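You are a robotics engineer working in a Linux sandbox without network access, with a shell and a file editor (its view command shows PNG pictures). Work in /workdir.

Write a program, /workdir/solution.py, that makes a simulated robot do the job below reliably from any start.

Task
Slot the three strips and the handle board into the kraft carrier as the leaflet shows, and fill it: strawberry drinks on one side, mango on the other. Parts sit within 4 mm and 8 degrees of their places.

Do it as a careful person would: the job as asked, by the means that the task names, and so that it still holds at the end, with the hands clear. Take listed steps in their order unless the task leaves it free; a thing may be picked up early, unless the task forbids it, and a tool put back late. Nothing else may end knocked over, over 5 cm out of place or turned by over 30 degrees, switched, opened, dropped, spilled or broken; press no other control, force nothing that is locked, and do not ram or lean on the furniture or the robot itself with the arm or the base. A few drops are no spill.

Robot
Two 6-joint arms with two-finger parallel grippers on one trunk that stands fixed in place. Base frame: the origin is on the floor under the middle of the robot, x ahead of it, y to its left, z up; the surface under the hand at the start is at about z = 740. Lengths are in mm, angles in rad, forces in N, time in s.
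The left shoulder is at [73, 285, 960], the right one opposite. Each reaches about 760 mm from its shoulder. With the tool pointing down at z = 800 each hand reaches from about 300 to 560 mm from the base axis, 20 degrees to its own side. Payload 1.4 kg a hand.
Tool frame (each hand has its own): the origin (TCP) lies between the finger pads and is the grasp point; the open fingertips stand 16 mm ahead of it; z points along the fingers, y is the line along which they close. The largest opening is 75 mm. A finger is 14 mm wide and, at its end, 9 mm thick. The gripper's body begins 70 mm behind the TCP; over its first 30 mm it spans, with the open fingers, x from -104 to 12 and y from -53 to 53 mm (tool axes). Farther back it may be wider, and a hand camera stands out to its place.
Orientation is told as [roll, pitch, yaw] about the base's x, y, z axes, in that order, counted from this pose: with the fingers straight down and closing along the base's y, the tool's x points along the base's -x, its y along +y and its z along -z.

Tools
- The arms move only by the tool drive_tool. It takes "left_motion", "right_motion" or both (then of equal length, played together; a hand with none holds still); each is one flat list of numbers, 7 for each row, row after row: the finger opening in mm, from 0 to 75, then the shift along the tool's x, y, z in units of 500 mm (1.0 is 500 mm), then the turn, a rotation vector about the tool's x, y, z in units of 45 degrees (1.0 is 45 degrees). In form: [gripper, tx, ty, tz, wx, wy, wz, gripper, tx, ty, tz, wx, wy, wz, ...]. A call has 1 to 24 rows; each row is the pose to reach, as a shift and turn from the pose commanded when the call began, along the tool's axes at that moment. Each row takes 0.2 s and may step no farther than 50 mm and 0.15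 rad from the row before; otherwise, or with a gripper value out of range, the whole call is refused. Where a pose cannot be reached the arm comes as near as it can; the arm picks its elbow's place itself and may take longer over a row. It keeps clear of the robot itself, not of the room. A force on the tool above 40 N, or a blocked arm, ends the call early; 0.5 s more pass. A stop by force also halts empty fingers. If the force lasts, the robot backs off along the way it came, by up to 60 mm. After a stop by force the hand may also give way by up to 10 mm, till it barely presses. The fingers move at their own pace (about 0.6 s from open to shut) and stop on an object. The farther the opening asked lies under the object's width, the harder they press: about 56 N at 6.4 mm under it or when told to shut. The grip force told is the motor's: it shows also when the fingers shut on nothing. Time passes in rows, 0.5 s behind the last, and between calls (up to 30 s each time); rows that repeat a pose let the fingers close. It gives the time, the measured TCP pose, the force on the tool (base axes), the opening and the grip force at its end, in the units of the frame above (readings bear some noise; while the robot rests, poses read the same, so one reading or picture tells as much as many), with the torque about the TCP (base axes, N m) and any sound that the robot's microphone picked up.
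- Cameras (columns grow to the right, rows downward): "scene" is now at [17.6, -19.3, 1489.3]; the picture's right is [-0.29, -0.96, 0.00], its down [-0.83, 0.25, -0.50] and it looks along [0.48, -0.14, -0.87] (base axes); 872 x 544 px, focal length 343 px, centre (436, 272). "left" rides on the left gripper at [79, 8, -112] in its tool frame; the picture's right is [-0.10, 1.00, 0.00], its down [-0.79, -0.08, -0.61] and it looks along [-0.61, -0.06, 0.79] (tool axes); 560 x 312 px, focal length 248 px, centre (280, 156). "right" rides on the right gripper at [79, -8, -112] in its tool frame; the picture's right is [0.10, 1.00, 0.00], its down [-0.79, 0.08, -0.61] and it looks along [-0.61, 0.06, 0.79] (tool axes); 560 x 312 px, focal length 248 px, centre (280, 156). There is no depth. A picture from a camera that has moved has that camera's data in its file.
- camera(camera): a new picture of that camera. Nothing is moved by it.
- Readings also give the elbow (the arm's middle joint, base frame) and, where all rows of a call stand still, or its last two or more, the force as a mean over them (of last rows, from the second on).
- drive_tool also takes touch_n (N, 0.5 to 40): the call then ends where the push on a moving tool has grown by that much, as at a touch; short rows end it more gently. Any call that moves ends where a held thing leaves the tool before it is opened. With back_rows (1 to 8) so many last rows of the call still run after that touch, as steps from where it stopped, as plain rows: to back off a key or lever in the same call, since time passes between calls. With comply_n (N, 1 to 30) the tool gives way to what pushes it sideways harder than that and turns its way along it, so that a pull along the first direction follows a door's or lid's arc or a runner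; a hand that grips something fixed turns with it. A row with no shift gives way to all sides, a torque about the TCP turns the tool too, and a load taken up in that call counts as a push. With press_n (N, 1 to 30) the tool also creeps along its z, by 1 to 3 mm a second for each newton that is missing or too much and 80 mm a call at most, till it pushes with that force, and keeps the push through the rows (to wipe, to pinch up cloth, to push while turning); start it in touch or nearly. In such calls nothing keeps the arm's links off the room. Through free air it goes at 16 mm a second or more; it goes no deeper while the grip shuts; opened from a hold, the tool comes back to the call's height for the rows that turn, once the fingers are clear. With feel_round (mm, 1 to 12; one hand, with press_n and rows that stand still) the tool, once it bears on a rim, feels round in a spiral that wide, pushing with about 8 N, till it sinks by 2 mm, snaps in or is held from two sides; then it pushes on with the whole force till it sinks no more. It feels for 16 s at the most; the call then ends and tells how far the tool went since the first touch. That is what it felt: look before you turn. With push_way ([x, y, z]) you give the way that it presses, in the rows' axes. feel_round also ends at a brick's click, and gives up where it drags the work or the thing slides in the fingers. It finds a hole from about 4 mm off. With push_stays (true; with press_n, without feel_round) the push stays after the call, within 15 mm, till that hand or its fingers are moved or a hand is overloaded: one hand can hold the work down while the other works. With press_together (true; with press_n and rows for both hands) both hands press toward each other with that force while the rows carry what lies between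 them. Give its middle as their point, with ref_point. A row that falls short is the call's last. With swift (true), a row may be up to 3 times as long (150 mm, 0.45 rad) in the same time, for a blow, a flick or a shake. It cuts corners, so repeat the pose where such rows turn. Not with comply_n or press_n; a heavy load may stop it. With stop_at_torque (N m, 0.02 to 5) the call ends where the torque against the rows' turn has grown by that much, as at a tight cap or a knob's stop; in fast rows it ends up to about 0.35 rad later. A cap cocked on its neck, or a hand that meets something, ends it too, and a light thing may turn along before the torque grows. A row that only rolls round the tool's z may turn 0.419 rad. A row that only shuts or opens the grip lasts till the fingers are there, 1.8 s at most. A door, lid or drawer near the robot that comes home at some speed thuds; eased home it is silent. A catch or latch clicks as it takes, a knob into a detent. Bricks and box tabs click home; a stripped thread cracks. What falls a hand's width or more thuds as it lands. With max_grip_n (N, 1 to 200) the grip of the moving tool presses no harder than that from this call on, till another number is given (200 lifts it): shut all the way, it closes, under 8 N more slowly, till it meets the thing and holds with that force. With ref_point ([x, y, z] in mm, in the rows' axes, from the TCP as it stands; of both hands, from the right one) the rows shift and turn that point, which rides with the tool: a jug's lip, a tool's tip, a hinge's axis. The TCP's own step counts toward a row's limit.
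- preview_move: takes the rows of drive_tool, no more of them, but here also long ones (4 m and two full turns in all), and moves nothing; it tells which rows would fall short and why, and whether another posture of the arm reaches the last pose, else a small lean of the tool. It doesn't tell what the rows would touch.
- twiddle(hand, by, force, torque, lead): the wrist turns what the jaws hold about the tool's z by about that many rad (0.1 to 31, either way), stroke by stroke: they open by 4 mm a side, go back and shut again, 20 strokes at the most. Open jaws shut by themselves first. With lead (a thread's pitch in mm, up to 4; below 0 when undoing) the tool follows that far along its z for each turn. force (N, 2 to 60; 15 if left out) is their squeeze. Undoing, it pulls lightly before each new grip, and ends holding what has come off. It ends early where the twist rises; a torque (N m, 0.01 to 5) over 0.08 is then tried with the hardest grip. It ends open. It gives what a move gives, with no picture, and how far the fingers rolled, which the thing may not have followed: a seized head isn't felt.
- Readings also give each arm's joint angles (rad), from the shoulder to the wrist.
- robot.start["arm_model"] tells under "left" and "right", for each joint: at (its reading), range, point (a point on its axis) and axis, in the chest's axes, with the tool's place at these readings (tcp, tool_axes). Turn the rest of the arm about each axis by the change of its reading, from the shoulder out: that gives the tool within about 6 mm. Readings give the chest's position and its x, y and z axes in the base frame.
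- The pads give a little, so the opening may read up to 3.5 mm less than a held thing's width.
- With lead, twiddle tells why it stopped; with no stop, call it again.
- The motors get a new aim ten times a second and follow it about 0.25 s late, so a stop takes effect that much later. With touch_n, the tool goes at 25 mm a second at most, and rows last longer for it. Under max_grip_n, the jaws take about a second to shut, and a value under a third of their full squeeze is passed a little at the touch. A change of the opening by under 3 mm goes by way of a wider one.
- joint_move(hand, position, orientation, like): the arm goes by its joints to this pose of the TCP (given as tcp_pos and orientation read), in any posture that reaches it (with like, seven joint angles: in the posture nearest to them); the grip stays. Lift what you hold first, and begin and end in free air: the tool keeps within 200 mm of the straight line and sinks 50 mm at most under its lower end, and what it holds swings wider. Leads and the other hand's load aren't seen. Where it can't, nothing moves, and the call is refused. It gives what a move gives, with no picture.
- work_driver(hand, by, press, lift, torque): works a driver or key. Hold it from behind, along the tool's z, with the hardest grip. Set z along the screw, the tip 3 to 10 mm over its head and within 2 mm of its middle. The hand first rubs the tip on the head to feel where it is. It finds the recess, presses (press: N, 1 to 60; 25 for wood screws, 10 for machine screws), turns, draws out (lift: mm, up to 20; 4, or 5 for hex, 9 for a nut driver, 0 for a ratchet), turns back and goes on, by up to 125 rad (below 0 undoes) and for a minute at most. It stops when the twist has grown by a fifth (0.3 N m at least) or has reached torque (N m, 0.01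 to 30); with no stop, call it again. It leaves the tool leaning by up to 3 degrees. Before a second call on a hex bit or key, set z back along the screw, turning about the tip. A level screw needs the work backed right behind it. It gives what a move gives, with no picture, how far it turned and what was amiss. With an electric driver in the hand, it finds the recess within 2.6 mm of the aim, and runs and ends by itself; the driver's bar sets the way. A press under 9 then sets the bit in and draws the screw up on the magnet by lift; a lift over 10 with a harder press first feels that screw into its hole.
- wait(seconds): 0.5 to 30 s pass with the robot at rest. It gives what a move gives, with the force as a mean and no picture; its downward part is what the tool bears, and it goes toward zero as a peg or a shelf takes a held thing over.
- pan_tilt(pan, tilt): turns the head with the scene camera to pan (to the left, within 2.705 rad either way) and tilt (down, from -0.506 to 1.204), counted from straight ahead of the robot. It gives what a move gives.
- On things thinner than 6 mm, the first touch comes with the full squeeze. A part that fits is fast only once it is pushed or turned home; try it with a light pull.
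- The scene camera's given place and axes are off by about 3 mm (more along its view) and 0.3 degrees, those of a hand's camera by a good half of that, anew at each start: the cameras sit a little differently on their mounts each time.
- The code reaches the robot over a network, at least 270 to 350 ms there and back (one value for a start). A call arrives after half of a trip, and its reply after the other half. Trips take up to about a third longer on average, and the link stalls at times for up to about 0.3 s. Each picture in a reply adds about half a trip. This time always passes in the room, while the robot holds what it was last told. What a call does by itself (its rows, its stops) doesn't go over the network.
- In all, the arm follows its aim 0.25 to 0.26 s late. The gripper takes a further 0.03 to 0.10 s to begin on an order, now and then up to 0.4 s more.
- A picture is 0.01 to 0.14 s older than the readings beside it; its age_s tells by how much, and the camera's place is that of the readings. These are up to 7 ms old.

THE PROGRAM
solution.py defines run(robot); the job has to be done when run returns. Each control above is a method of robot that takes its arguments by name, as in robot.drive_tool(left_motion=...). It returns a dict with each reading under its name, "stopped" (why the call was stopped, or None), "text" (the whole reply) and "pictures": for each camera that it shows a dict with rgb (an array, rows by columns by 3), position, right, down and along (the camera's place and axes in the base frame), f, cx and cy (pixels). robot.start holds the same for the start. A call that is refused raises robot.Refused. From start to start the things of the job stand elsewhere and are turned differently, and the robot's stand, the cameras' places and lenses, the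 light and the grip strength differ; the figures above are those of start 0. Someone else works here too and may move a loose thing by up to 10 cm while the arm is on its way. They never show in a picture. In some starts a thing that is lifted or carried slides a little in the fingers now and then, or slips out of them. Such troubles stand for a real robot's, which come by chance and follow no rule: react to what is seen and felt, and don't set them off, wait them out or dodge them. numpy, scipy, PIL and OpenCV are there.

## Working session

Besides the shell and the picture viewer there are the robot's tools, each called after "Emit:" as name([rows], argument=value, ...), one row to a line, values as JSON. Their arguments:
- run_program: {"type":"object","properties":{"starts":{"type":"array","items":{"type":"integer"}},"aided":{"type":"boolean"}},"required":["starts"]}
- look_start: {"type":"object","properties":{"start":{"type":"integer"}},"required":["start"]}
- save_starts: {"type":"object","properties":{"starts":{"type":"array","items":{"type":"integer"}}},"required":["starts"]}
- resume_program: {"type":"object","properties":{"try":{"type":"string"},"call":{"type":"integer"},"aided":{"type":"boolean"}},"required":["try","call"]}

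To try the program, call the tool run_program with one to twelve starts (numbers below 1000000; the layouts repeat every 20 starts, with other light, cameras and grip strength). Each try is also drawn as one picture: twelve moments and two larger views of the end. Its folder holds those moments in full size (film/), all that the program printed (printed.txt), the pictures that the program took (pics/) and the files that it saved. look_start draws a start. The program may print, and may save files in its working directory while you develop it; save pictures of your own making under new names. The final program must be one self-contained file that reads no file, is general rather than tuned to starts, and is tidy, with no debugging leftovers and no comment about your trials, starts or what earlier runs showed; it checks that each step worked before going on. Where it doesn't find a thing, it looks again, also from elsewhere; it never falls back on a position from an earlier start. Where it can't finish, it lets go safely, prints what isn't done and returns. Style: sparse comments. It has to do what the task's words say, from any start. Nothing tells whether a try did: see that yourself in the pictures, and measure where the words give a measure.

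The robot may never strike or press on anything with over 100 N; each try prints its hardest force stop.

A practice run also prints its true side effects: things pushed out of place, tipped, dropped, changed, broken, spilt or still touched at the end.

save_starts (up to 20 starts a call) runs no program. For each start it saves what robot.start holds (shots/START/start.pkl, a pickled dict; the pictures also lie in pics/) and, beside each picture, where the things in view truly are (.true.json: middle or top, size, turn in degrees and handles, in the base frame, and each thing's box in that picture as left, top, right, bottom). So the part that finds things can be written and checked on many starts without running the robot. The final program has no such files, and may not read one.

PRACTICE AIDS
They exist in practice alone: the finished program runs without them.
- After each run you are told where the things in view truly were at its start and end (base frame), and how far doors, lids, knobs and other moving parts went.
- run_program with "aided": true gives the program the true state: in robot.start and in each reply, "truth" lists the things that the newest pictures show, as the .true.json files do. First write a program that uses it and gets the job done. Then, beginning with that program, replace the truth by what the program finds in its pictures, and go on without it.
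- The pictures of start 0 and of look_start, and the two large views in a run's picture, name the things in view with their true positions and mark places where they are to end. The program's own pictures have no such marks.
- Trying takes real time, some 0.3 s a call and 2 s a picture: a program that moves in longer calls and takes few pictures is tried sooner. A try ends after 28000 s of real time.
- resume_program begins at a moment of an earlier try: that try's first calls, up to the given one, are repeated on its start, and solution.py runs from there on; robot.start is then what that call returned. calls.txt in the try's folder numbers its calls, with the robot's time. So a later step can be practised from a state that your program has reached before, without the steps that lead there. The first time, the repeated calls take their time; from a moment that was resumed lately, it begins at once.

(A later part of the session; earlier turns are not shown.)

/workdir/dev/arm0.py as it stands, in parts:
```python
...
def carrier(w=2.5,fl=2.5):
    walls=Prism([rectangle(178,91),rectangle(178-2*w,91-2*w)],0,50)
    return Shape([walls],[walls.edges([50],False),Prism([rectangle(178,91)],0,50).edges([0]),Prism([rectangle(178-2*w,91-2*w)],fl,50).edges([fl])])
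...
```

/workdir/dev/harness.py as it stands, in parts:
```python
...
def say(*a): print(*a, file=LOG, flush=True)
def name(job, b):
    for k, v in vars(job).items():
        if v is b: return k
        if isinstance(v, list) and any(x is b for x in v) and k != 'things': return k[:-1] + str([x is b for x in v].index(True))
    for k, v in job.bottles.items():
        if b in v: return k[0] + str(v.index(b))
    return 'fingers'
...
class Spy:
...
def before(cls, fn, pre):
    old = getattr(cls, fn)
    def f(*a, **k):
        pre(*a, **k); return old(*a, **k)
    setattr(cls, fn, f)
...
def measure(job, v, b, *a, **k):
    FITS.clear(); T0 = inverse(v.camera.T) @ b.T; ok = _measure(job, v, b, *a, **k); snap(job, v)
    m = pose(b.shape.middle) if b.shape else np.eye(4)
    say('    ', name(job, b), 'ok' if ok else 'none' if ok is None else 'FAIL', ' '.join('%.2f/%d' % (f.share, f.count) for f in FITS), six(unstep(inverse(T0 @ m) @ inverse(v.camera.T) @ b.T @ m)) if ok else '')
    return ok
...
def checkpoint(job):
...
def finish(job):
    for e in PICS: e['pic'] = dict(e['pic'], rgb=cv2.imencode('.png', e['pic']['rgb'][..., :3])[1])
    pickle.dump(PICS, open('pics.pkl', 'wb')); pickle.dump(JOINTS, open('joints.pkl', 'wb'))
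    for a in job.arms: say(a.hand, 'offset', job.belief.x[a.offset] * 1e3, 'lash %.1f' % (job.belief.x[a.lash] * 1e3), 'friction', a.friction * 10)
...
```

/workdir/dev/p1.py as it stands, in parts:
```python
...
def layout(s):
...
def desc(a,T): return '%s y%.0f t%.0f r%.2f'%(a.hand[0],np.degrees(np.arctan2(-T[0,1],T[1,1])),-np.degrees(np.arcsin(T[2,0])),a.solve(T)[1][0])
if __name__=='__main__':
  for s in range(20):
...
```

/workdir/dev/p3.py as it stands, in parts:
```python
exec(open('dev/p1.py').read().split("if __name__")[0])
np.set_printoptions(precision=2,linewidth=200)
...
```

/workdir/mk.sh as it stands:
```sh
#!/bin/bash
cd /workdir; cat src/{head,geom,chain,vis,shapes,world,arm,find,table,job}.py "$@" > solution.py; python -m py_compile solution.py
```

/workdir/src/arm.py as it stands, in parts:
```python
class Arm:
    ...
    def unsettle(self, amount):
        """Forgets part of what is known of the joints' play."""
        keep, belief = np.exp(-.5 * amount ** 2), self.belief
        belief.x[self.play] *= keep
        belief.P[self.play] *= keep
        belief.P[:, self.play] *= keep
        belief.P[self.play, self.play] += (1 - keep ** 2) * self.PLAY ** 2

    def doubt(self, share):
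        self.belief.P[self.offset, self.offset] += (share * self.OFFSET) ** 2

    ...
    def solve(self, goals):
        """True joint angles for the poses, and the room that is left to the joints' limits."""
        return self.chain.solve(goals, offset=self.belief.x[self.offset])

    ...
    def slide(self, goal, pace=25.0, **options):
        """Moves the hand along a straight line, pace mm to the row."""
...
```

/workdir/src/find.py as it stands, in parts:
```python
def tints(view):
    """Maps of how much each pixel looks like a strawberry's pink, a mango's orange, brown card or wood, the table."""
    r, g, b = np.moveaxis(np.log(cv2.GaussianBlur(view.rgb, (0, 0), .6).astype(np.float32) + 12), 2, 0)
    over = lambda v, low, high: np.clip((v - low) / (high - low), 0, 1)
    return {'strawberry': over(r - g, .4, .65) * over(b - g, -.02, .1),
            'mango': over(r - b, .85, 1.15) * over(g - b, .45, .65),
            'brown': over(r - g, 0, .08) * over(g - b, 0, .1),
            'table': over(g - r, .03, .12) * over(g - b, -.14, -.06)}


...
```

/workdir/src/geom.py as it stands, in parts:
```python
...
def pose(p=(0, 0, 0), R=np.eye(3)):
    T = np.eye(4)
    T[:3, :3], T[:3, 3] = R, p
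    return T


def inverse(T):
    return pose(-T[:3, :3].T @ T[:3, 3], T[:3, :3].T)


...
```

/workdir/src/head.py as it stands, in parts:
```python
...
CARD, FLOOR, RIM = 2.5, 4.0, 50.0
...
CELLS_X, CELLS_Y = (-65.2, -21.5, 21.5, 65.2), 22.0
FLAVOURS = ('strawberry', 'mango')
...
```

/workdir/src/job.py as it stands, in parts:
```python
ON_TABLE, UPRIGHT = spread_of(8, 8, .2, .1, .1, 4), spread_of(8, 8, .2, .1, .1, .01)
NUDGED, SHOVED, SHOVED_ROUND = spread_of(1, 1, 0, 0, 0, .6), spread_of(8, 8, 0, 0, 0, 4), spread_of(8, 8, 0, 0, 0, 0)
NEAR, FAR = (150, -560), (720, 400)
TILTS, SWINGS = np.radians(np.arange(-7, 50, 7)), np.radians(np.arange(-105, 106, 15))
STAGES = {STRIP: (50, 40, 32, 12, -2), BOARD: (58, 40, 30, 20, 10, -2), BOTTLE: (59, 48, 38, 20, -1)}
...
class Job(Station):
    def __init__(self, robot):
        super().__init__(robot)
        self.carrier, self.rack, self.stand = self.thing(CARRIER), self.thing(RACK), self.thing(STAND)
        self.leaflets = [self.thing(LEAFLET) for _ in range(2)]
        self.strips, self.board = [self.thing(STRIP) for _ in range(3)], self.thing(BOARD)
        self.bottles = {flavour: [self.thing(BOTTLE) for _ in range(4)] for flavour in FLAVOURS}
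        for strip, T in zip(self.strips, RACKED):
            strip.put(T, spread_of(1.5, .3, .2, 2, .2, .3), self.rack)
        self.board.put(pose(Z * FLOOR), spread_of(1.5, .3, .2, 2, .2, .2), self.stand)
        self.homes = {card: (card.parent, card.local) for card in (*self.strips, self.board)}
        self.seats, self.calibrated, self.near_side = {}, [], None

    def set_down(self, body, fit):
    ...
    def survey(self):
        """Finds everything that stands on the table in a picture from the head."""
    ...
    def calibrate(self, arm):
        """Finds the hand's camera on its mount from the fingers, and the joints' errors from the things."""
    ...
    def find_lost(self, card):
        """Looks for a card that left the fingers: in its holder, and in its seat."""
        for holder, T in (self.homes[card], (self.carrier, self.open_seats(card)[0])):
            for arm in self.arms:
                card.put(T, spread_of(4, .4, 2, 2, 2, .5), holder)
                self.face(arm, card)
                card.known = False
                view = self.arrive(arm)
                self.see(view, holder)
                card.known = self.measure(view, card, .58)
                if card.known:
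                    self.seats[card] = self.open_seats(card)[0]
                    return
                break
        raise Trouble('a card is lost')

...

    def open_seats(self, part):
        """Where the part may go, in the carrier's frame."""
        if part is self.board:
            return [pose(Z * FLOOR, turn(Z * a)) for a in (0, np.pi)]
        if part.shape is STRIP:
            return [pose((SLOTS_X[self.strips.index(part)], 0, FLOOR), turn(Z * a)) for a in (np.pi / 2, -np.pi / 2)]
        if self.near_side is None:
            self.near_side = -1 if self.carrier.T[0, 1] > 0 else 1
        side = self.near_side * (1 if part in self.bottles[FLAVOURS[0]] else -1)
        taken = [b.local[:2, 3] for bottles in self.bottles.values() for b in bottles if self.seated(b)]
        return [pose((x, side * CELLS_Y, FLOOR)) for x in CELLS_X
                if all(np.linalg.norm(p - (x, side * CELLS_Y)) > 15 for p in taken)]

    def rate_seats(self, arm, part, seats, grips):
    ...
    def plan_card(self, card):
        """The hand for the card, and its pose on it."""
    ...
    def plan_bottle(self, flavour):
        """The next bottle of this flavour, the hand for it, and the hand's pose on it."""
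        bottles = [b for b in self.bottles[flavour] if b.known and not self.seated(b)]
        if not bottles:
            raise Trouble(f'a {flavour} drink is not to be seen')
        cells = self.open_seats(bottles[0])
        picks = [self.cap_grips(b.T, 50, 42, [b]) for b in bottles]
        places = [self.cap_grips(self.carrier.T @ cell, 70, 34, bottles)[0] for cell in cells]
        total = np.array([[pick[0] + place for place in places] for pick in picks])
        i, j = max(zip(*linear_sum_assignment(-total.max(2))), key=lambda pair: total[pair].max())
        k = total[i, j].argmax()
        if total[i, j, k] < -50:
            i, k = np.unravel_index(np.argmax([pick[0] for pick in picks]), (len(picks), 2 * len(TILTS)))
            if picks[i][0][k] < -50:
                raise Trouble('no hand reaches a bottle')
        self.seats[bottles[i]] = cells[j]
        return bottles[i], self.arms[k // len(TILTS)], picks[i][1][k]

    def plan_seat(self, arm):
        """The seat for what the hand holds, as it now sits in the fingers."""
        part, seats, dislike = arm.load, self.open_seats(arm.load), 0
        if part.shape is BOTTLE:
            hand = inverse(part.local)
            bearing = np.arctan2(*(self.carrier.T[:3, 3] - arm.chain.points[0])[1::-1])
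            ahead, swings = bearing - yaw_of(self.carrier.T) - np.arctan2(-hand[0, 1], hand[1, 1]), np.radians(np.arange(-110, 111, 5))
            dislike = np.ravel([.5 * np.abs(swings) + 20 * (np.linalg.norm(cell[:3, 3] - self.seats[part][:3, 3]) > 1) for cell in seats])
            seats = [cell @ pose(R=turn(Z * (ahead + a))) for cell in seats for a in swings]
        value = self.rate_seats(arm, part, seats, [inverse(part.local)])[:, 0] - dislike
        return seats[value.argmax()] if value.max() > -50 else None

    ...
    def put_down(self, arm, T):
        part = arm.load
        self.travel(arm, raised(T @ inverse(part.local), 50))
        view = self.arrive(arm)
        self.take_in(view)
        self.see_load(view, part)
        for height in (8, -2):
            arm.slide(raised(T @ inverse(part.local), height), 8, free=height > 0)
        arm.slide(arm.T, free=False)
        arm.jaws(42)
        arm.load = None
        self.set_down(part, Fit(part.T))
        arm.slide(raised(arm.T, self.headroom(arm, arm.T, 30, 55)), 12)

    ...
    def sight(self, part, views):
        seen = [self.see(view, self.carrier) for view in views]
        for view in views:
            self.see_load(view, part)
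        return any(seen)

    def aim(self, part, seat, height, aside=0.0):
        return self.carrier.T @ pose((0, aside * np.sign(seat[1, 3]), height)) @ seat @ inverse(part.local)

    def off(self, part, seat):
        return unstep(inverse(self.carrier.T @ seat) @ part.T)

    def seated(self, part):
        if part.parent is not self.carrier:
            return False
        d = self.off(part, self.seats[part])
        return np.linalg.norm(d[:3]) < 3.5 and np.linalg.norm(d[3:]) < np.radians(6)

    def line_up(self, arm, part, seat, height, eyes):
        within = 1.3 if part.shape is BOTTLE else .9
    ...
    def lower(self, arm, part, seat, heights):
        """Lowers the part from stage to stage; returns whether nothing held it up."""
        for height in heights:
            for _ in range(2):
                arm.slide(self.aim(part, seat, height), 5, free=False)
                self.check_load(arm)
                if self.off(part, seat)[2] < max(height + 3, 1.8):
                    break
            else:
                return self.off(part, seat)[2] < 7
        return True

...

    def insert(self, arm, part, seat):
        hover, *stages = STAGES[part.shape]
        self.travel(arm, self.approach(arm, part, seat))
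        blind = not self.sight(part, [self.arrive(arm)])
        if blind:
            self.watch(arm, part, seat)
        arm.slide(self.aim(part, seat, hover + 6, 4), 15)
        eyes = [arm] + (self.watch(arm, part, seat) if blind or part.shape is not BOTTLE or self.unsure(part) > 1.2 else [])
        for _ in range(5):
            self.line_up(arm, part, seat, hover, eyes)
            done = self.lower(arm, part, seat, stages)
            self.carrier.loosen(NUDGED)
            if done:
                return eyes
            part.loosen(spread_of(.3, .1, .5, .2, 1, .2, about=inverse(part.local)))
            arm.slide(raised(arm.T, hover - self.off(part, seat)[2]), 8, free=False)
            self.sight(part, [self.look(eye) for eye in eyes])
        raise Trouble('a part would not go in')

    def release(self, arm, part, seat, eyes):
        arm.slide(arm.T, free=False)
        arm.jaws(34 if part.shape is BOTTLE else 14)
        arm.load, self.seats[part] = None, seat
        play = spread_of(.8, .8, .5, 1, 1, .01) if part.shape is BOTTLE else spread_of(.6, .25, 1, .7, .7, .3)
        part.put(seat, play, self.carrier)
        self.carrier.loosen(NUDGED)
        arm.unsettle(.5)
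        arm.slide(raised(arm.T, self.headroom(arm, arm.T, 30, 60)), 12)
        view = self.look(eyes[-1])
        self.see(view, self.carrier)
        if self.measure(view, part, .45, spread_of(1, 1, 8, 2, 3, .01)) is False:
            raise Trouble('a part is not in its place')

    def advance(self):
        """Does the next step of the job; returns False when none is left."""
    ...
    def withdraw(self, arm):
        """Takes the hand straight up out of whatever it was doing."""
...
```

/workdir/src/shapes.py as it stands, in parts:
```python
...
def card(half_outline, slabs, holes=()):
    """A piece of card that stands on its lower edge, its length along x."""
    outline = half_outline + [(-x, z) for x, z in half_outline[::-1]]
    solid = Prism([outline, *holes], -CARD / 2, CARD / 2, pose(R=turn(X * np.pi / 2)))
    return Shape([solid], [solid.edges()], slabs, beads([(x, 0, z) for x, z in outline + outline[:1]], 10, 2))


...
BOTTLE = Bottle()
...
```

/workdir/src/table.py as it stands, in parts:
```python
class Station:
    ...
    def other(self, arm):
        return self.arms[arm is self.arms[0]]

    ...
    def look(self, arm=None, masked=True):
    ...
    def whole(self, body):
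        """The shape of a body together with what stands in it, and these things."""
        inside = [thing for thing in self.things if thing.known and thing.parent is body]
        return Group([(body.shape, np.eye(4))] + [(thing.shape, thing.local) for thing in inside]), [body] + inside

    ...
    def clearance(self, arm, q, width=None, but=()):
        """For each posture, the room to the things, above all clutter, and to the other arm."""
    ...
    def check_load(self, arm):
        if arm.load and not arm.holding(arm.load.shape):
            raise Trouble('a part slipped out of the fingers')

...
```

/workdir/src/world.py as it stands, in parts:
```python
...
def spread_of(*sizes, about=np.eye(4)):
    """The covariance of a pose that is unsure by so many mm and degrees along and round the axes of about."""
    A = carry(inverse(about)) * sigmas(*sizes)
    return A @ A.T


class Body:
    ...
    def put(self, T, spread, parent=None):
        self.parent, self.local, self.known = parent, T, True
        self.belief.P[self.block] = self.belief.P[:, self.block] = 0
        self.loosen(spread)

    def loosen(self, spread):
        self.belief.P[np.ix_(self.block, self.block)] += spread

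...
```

```bash
cd /workdir && python - <<'EOF'
def sub(f,a,b):
    s=open(f).read(); assert s.count(a)==1,(f,a,s.count(a)); open(f,'w').write(s.replace(a,b))
sub('src/find.py',"over(g - b, -.14, -.06)","over(g - b, -.05, .02)")
J='src/job.py'
sub(J,"""        self.seats, self.calibrated, self.near_side = {}, [], None
""","""        self.parts = [*self.strips, self.board, *self.bottles[FLAVOURS[0]], *self.bottles[FLAVOURS[1]]]
        self.calibrated, self.near_side, self.cell = [], None, None
""")
sub(J,"""                if card.known:
                    self.seats[card] = self.open_seats(card)[0]
                    return
""","""                if card.known:
                    return
""")
sub(J,'''    def open_seats(self, part):
        """Where the part may go, in the carrier's frame."""
''','''    def seats(self, part):
        """Where the part may go, in the carrier's frame."""
''')
sub(J,"""        taken = [b.local[:2, 3] for bottles in self.bottles.values() for b in bottles if self.seated(b)]
        return [pose((x, side * CELLS_Y, FLOOR)) for x in CELLS_X
                if all(np.linalg.norm(p - (x, side * CELLS_Y)) > 15 for p in taken)]
""","""        return [pose((x, side * CELLS_Y, FLOOR)) for x in CELLS_X]

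    def open_seats(self, part):
        taken = [other.local[:3, 3] for other in self.whole(self.carrier)[1] if other.shape is part.shape and other is not part]
        return [seat for seat in self.seats(part) if all(np.linalg.norm(p - seat[:3, 3]) > 15 for p in taken)]

    def seated(self, part):
        if not part.known or part.parent is not self.carrier:
            return False
        level = np.cos(np.radians(6))
        return any(np.linalg.norm(T[:3, 3]) < 3.5 and T[2, 2] > level and (part.shape is BOTTLE or T[0, 0] > level)
                   for T in (inverse(seat) @ part.local for seat in self.seats(part)))
""")
sub(J,"""    def seated(self, part):
        if part.parent is not self.carrier:
            return False
        d = self.off(part, self.seats[part])
        return np.linalg.norm(d[:3]) < 3.5 and np.linalg.norm(d[3:]) < np.radians(6)

""","")
sub(J,"self.seats[bottles[i]] = cells[j]","self.cell = cells[j]")
sub(J,"self.seats[part][:3, 3]","self.cell[:3, 3]")
sub(J,"arm.load, self.seats[part] = None, seat","arm.load = None")
sub(J,"""                arm.slide(self.aim(part, seat, height), 5, free=False)
                self.check_load(arm)
""","""                ran = arm.slide(self.aim(part, seat, height), 5, free=False)
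                self.check_load(arm)
                if not ran:
                    return False
""")
sub(J,"""            self.carrier.loosen(NUDGED)
            if done:
                return eyes
""","""            self.jostle()
            if done:
                self.sight(part, [self.look(eyes[-1])])
                if np.abs(self.off(part, seat)[:3]).max() < 8:
                    return eyes
""")
sub(J,"""        self.carrier.loosen(NUDGED)
        arm.unsettle(.5)
""","""        self.jostle()
        arm.unsettle(.5)
""")
sub(J,"""    def insert(self, arm, part, seat):
""","""    def jostle(self):
        self.carrier.loosen(NUDGED)
        for part in self.whole(self.carrier)[1][1:]:
            part.loosen(spread_of(.1, .1, 0, .5, 0, 0))

    def insert(self, arm, part, seat):
""")
sub(J,"""        if self.measure(view, part, .45, spread_of(1, 1, 8, 2, 3, .01)) is False:
""","""        if self.measure(view, part, .38, spread_of(1, 1, 8, 2, 3, .01)) is False:
""")
s=open(J).read()
s+='''
    def take_stock(self, doubtful):
        for arm in self.arms:
            self.withdraw(arm)
            if doubtful and arm in self.calibrated:
                arm.doubt(.2)
                self.calibrated.remove(arm)
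        self.survey()
        for arm in self.arms[::-1]:
            if arm not in self.calibrated:
                self.calibrate(arm)

    def work(self):
        """Goes through the job, taking stock of the table at first, after any trouble and at the end."""
        troubles, most, upset = 0, 0, True
        for _ in range(120):
            try:
                if upset:
                    self.take_stock(troubles % 3 == 2)
                if not self.advance():
                    if upset:
                        return
                    upset = True
                else:
                    upset = False
            except (Trouble, self.robot.Refused) as trouble:
                print('Looking again:', trouble)
                troubles, upset = troubles + 1, True
            done = sum(map(self.seated, self.parts))
            if done > most:
                troubles, most = 0, done
            if troubles > 5:
                return
'''
open(J,'w').write(s)
EOF
cat > dev/e9.py <<'EOF'
before(Job,'advance',lambda j: checkpoint(j))
before(Job,'pick',lambda j,p,a,G,*r: say('==== PICK',name(j,p),a.hand,p.T[:3,3]))
before(Job,'insert',lambda j,a,p,seat: say('==== INSERT',name(j,p),a.hand,seat[:3,3]))
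_print=print
def print(*a):
    _print(*a)
    if a[0].startswith('Looking'): say('TROUBLE',a[1])
def run(robot):
    job=Job(Spy(robot))
    try:
        job.work(); print('seated',sum(map(job.seated,job.parts)))
    finally: finish(job)
EOF
./mk.sh dev/harness.py dev/e9.py; python dev/p1.py 2>&1 | tail -3; cat > dev/p4.py <<'EOF'
exec(open('dev/p1.py').read().split("if __name__")[0])
for s in map(int,sys.argv[1:]) if sys.argv[1:] else range(20):
    j=layout(s); out=[]; t0=time.time()
    for p in j.parts:
        try:
            if p.shape is BOTTLE: p,a,G=j.plan_bottle(FLAVOURS[p in j.bottles['mango']])
            else: a,G=j.plan_card(p)
            p.put(inverse(G),ON_TABLE,a); a.load=p; seat=j.plan_seat(a)
            if seat is None: out.append(a.hand[0]+'RELAY'); seat=j.cell
            else:
                T=j.aim(p,seat,0); out.append('%s%.0f/%.0f'%(a.hand[0],-np.degrees(np.arcsin(T[2,0])),j.clearance(a,a.solve(T)[0],34 if p.shape is BOTTLE else 12,[p] if p.shape is BOTTLE else [p,j.carrier,*j.strips])[0,0]))
            a.load=None; p.put(seat,ON_TABLE,j.carrier)
        except Trouble as e: out.append('NONE')
    print(s,' '.join(out),'%.0fs'%(time.time()-t0))
EOF
python dev/p4.py
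```

```text
    a,G,seat=j.plan_card(c,seats); out.append(desc(a,c.T@G)+'>'+desc(a,j.carrier.T@seat@G)[2:]+(' a%.0f'%G[0,3] if c is j.board else '')); c.put(seat,ON_TABLE,j.carrier)
             ~~~~~~~~~~~^^^^^^^^^
TypeError: Job.plan_card() takes 2 positional arguments but 3 were given
0 l10/30 l10/30 l20/30 l35/30 r14/11 r21/10 l42/7 r49/7 r14/11 r21/13 r7/8 r7/7 11s
1 l10/28 l10/26 l10/24 l10/30 l21/10 l14/10 r-7/7 r-7/6 l14/11 r14/10 r7/8 r7/7 12s
2 l10/24 l10/30 l10/30 l15/30 r21/11 l21/11 l49/8 r42/7 r21/11 l7/8 r35/8 l21/2 10s
3 l10/21 l10/21 l10/29 l10/30 l21/11 l14/11 r-7/7 l-7/6 l14/11 r14/11 l7/8 r7/7 11s
4 r10/30 r10/30 l20/30 r30/30 r14/10 r21/10 r7/8 r7/7 r14/11 r14/10 r7/8 r7/7 10s
5 l10/30 r20/30 r30/28 l40/30 r21/11 r14/10 r42/7 r42/7 r14/15 r14/10 r7/8 r7/7 11s
6 l10/30 l10/26 l10/25 l10/30 l21/11 l14/10 r-7/7 r-7/6 l14/12 r14/10 l7/8 r7/7 14s
7 l10/23 l10/30 l10/22 l10/30 r21/11 l21/10 r-7/6 l-0/4 r14/11 r14/11 r7/8 r7/7 12s
8 l10/19 l10/30 l15/30 l25/30 l21/10 r21/11 l49/8 l49/7 r14/11 r28/11 r14/5 rRELAY 13s
9 l10/20 l10/30 l10/30 l10/30 l21/11 r21/10 r42/6 l42/6 l14/12 r28/11 r7/8 r7/7 13s
10 l10/30 l10/30 r10/22 l10/30 r21/11 r14/11 r49/2 rRELAY r14/13 r14/11 r7/8 r7/7 12s
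11 l10/25 l10/30 l15/30 l25/30 l21/10 r28/14 l42/7 l42/7 r14/11 r21/12 r7/8 r7/7 11s
12 l10/17 l10/17 l10/17 l10/30 r21/11 r14/11 r-0/2 r-7/2 r14/11 r-0/11 r7/7 r49/10 13s
13 l10/30 l10/30 l10/30 l10/30 r21/10 r14/10 r-7/5 r-7/5 r14/12 r14/10 r7/8 r7/7 11s
14 l10/23 l10/28 r10/30 l10/30 r14/12 r21/11 l-7/7 r-7/3 r14/13 r14/10 r7/8 r7/7 13s
15 r10/30 l10/30 l10/18 l10/30 r21/12 r21/11 r42/2 rRELAY r14/10 r14/11 r7/8 r7/7 14s
16 l10/30 l10/30 l10/30 l15/30 r21/11 l21/12 l49/8 l42/7 r14/11 r28/11 r14/4 l21/2 13s
17 l15/17 l10/25 l10/24 l10/30 r21/11 l21/11 l7/8 r42/7 r14/11 r21/11 r14/5 l42/7 13s
18 l10/30 l10/30 l10/29 l10/30 r14/10 r21/11 r-0/7 r-0/6 r14/10 r14/12 r7/8 r7/7 15s
19 l15/30 l20/30 l30/30 l70/22 r21/11 r14/10 r49/8 r42/7 r21/12 r35/9 r14/5 r21/2 12s
```

```bash
cd /workdir && sed -i 's/np.arange(-7, 50, 7)/np.arange(-14, 57, 7)/' src/job.py && python dev/p4.py 2 8 10 12 15 16 19 && ./mk.sh dev/harness.py dev/e9.py
```

```text
2 l10/24 l10/30 l10/30 l15/30 r21/11 l21/11 l49/8 r42/7 r21/11 l7/8 r35/8 l21/2 12s
8 l10/19 l10/30 l15/30 l25/30 l21/10 r21/11 l49/8 l49/7 r14/11 r28/11 r14/5 rRELAY 13s
10 l10/30 l10/30 r10/22 l10/30 r21/11 r14/11 r56/3 r49/2 r14/13 r14/11 r7/8 r7/7 16s
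12 l10/17 l10/17 l10/17 l10/30 r21/11 r14/11 r-0/2 r-7/2 r14/11 r-0/11 r7/7 r49/10 14s
15 r10/30 l10/30 l10/18 l10/30 r21/12 r21/11 r42/2 rRELAY r14/10 r14/11 r7/8 r7/7 14s
16 l10/30 l10/30 l10/30 l15/30 r21/11 l21/12 l49/8 l42/7 r14/11 r28/11 r14/4 l21/2 16s
19 l15/30 l20/30 l30/30 l70/22 r21/11 r14/10 r49/8 r42/7 r21/12 r35/9 r14/5 r21/2 16s
```

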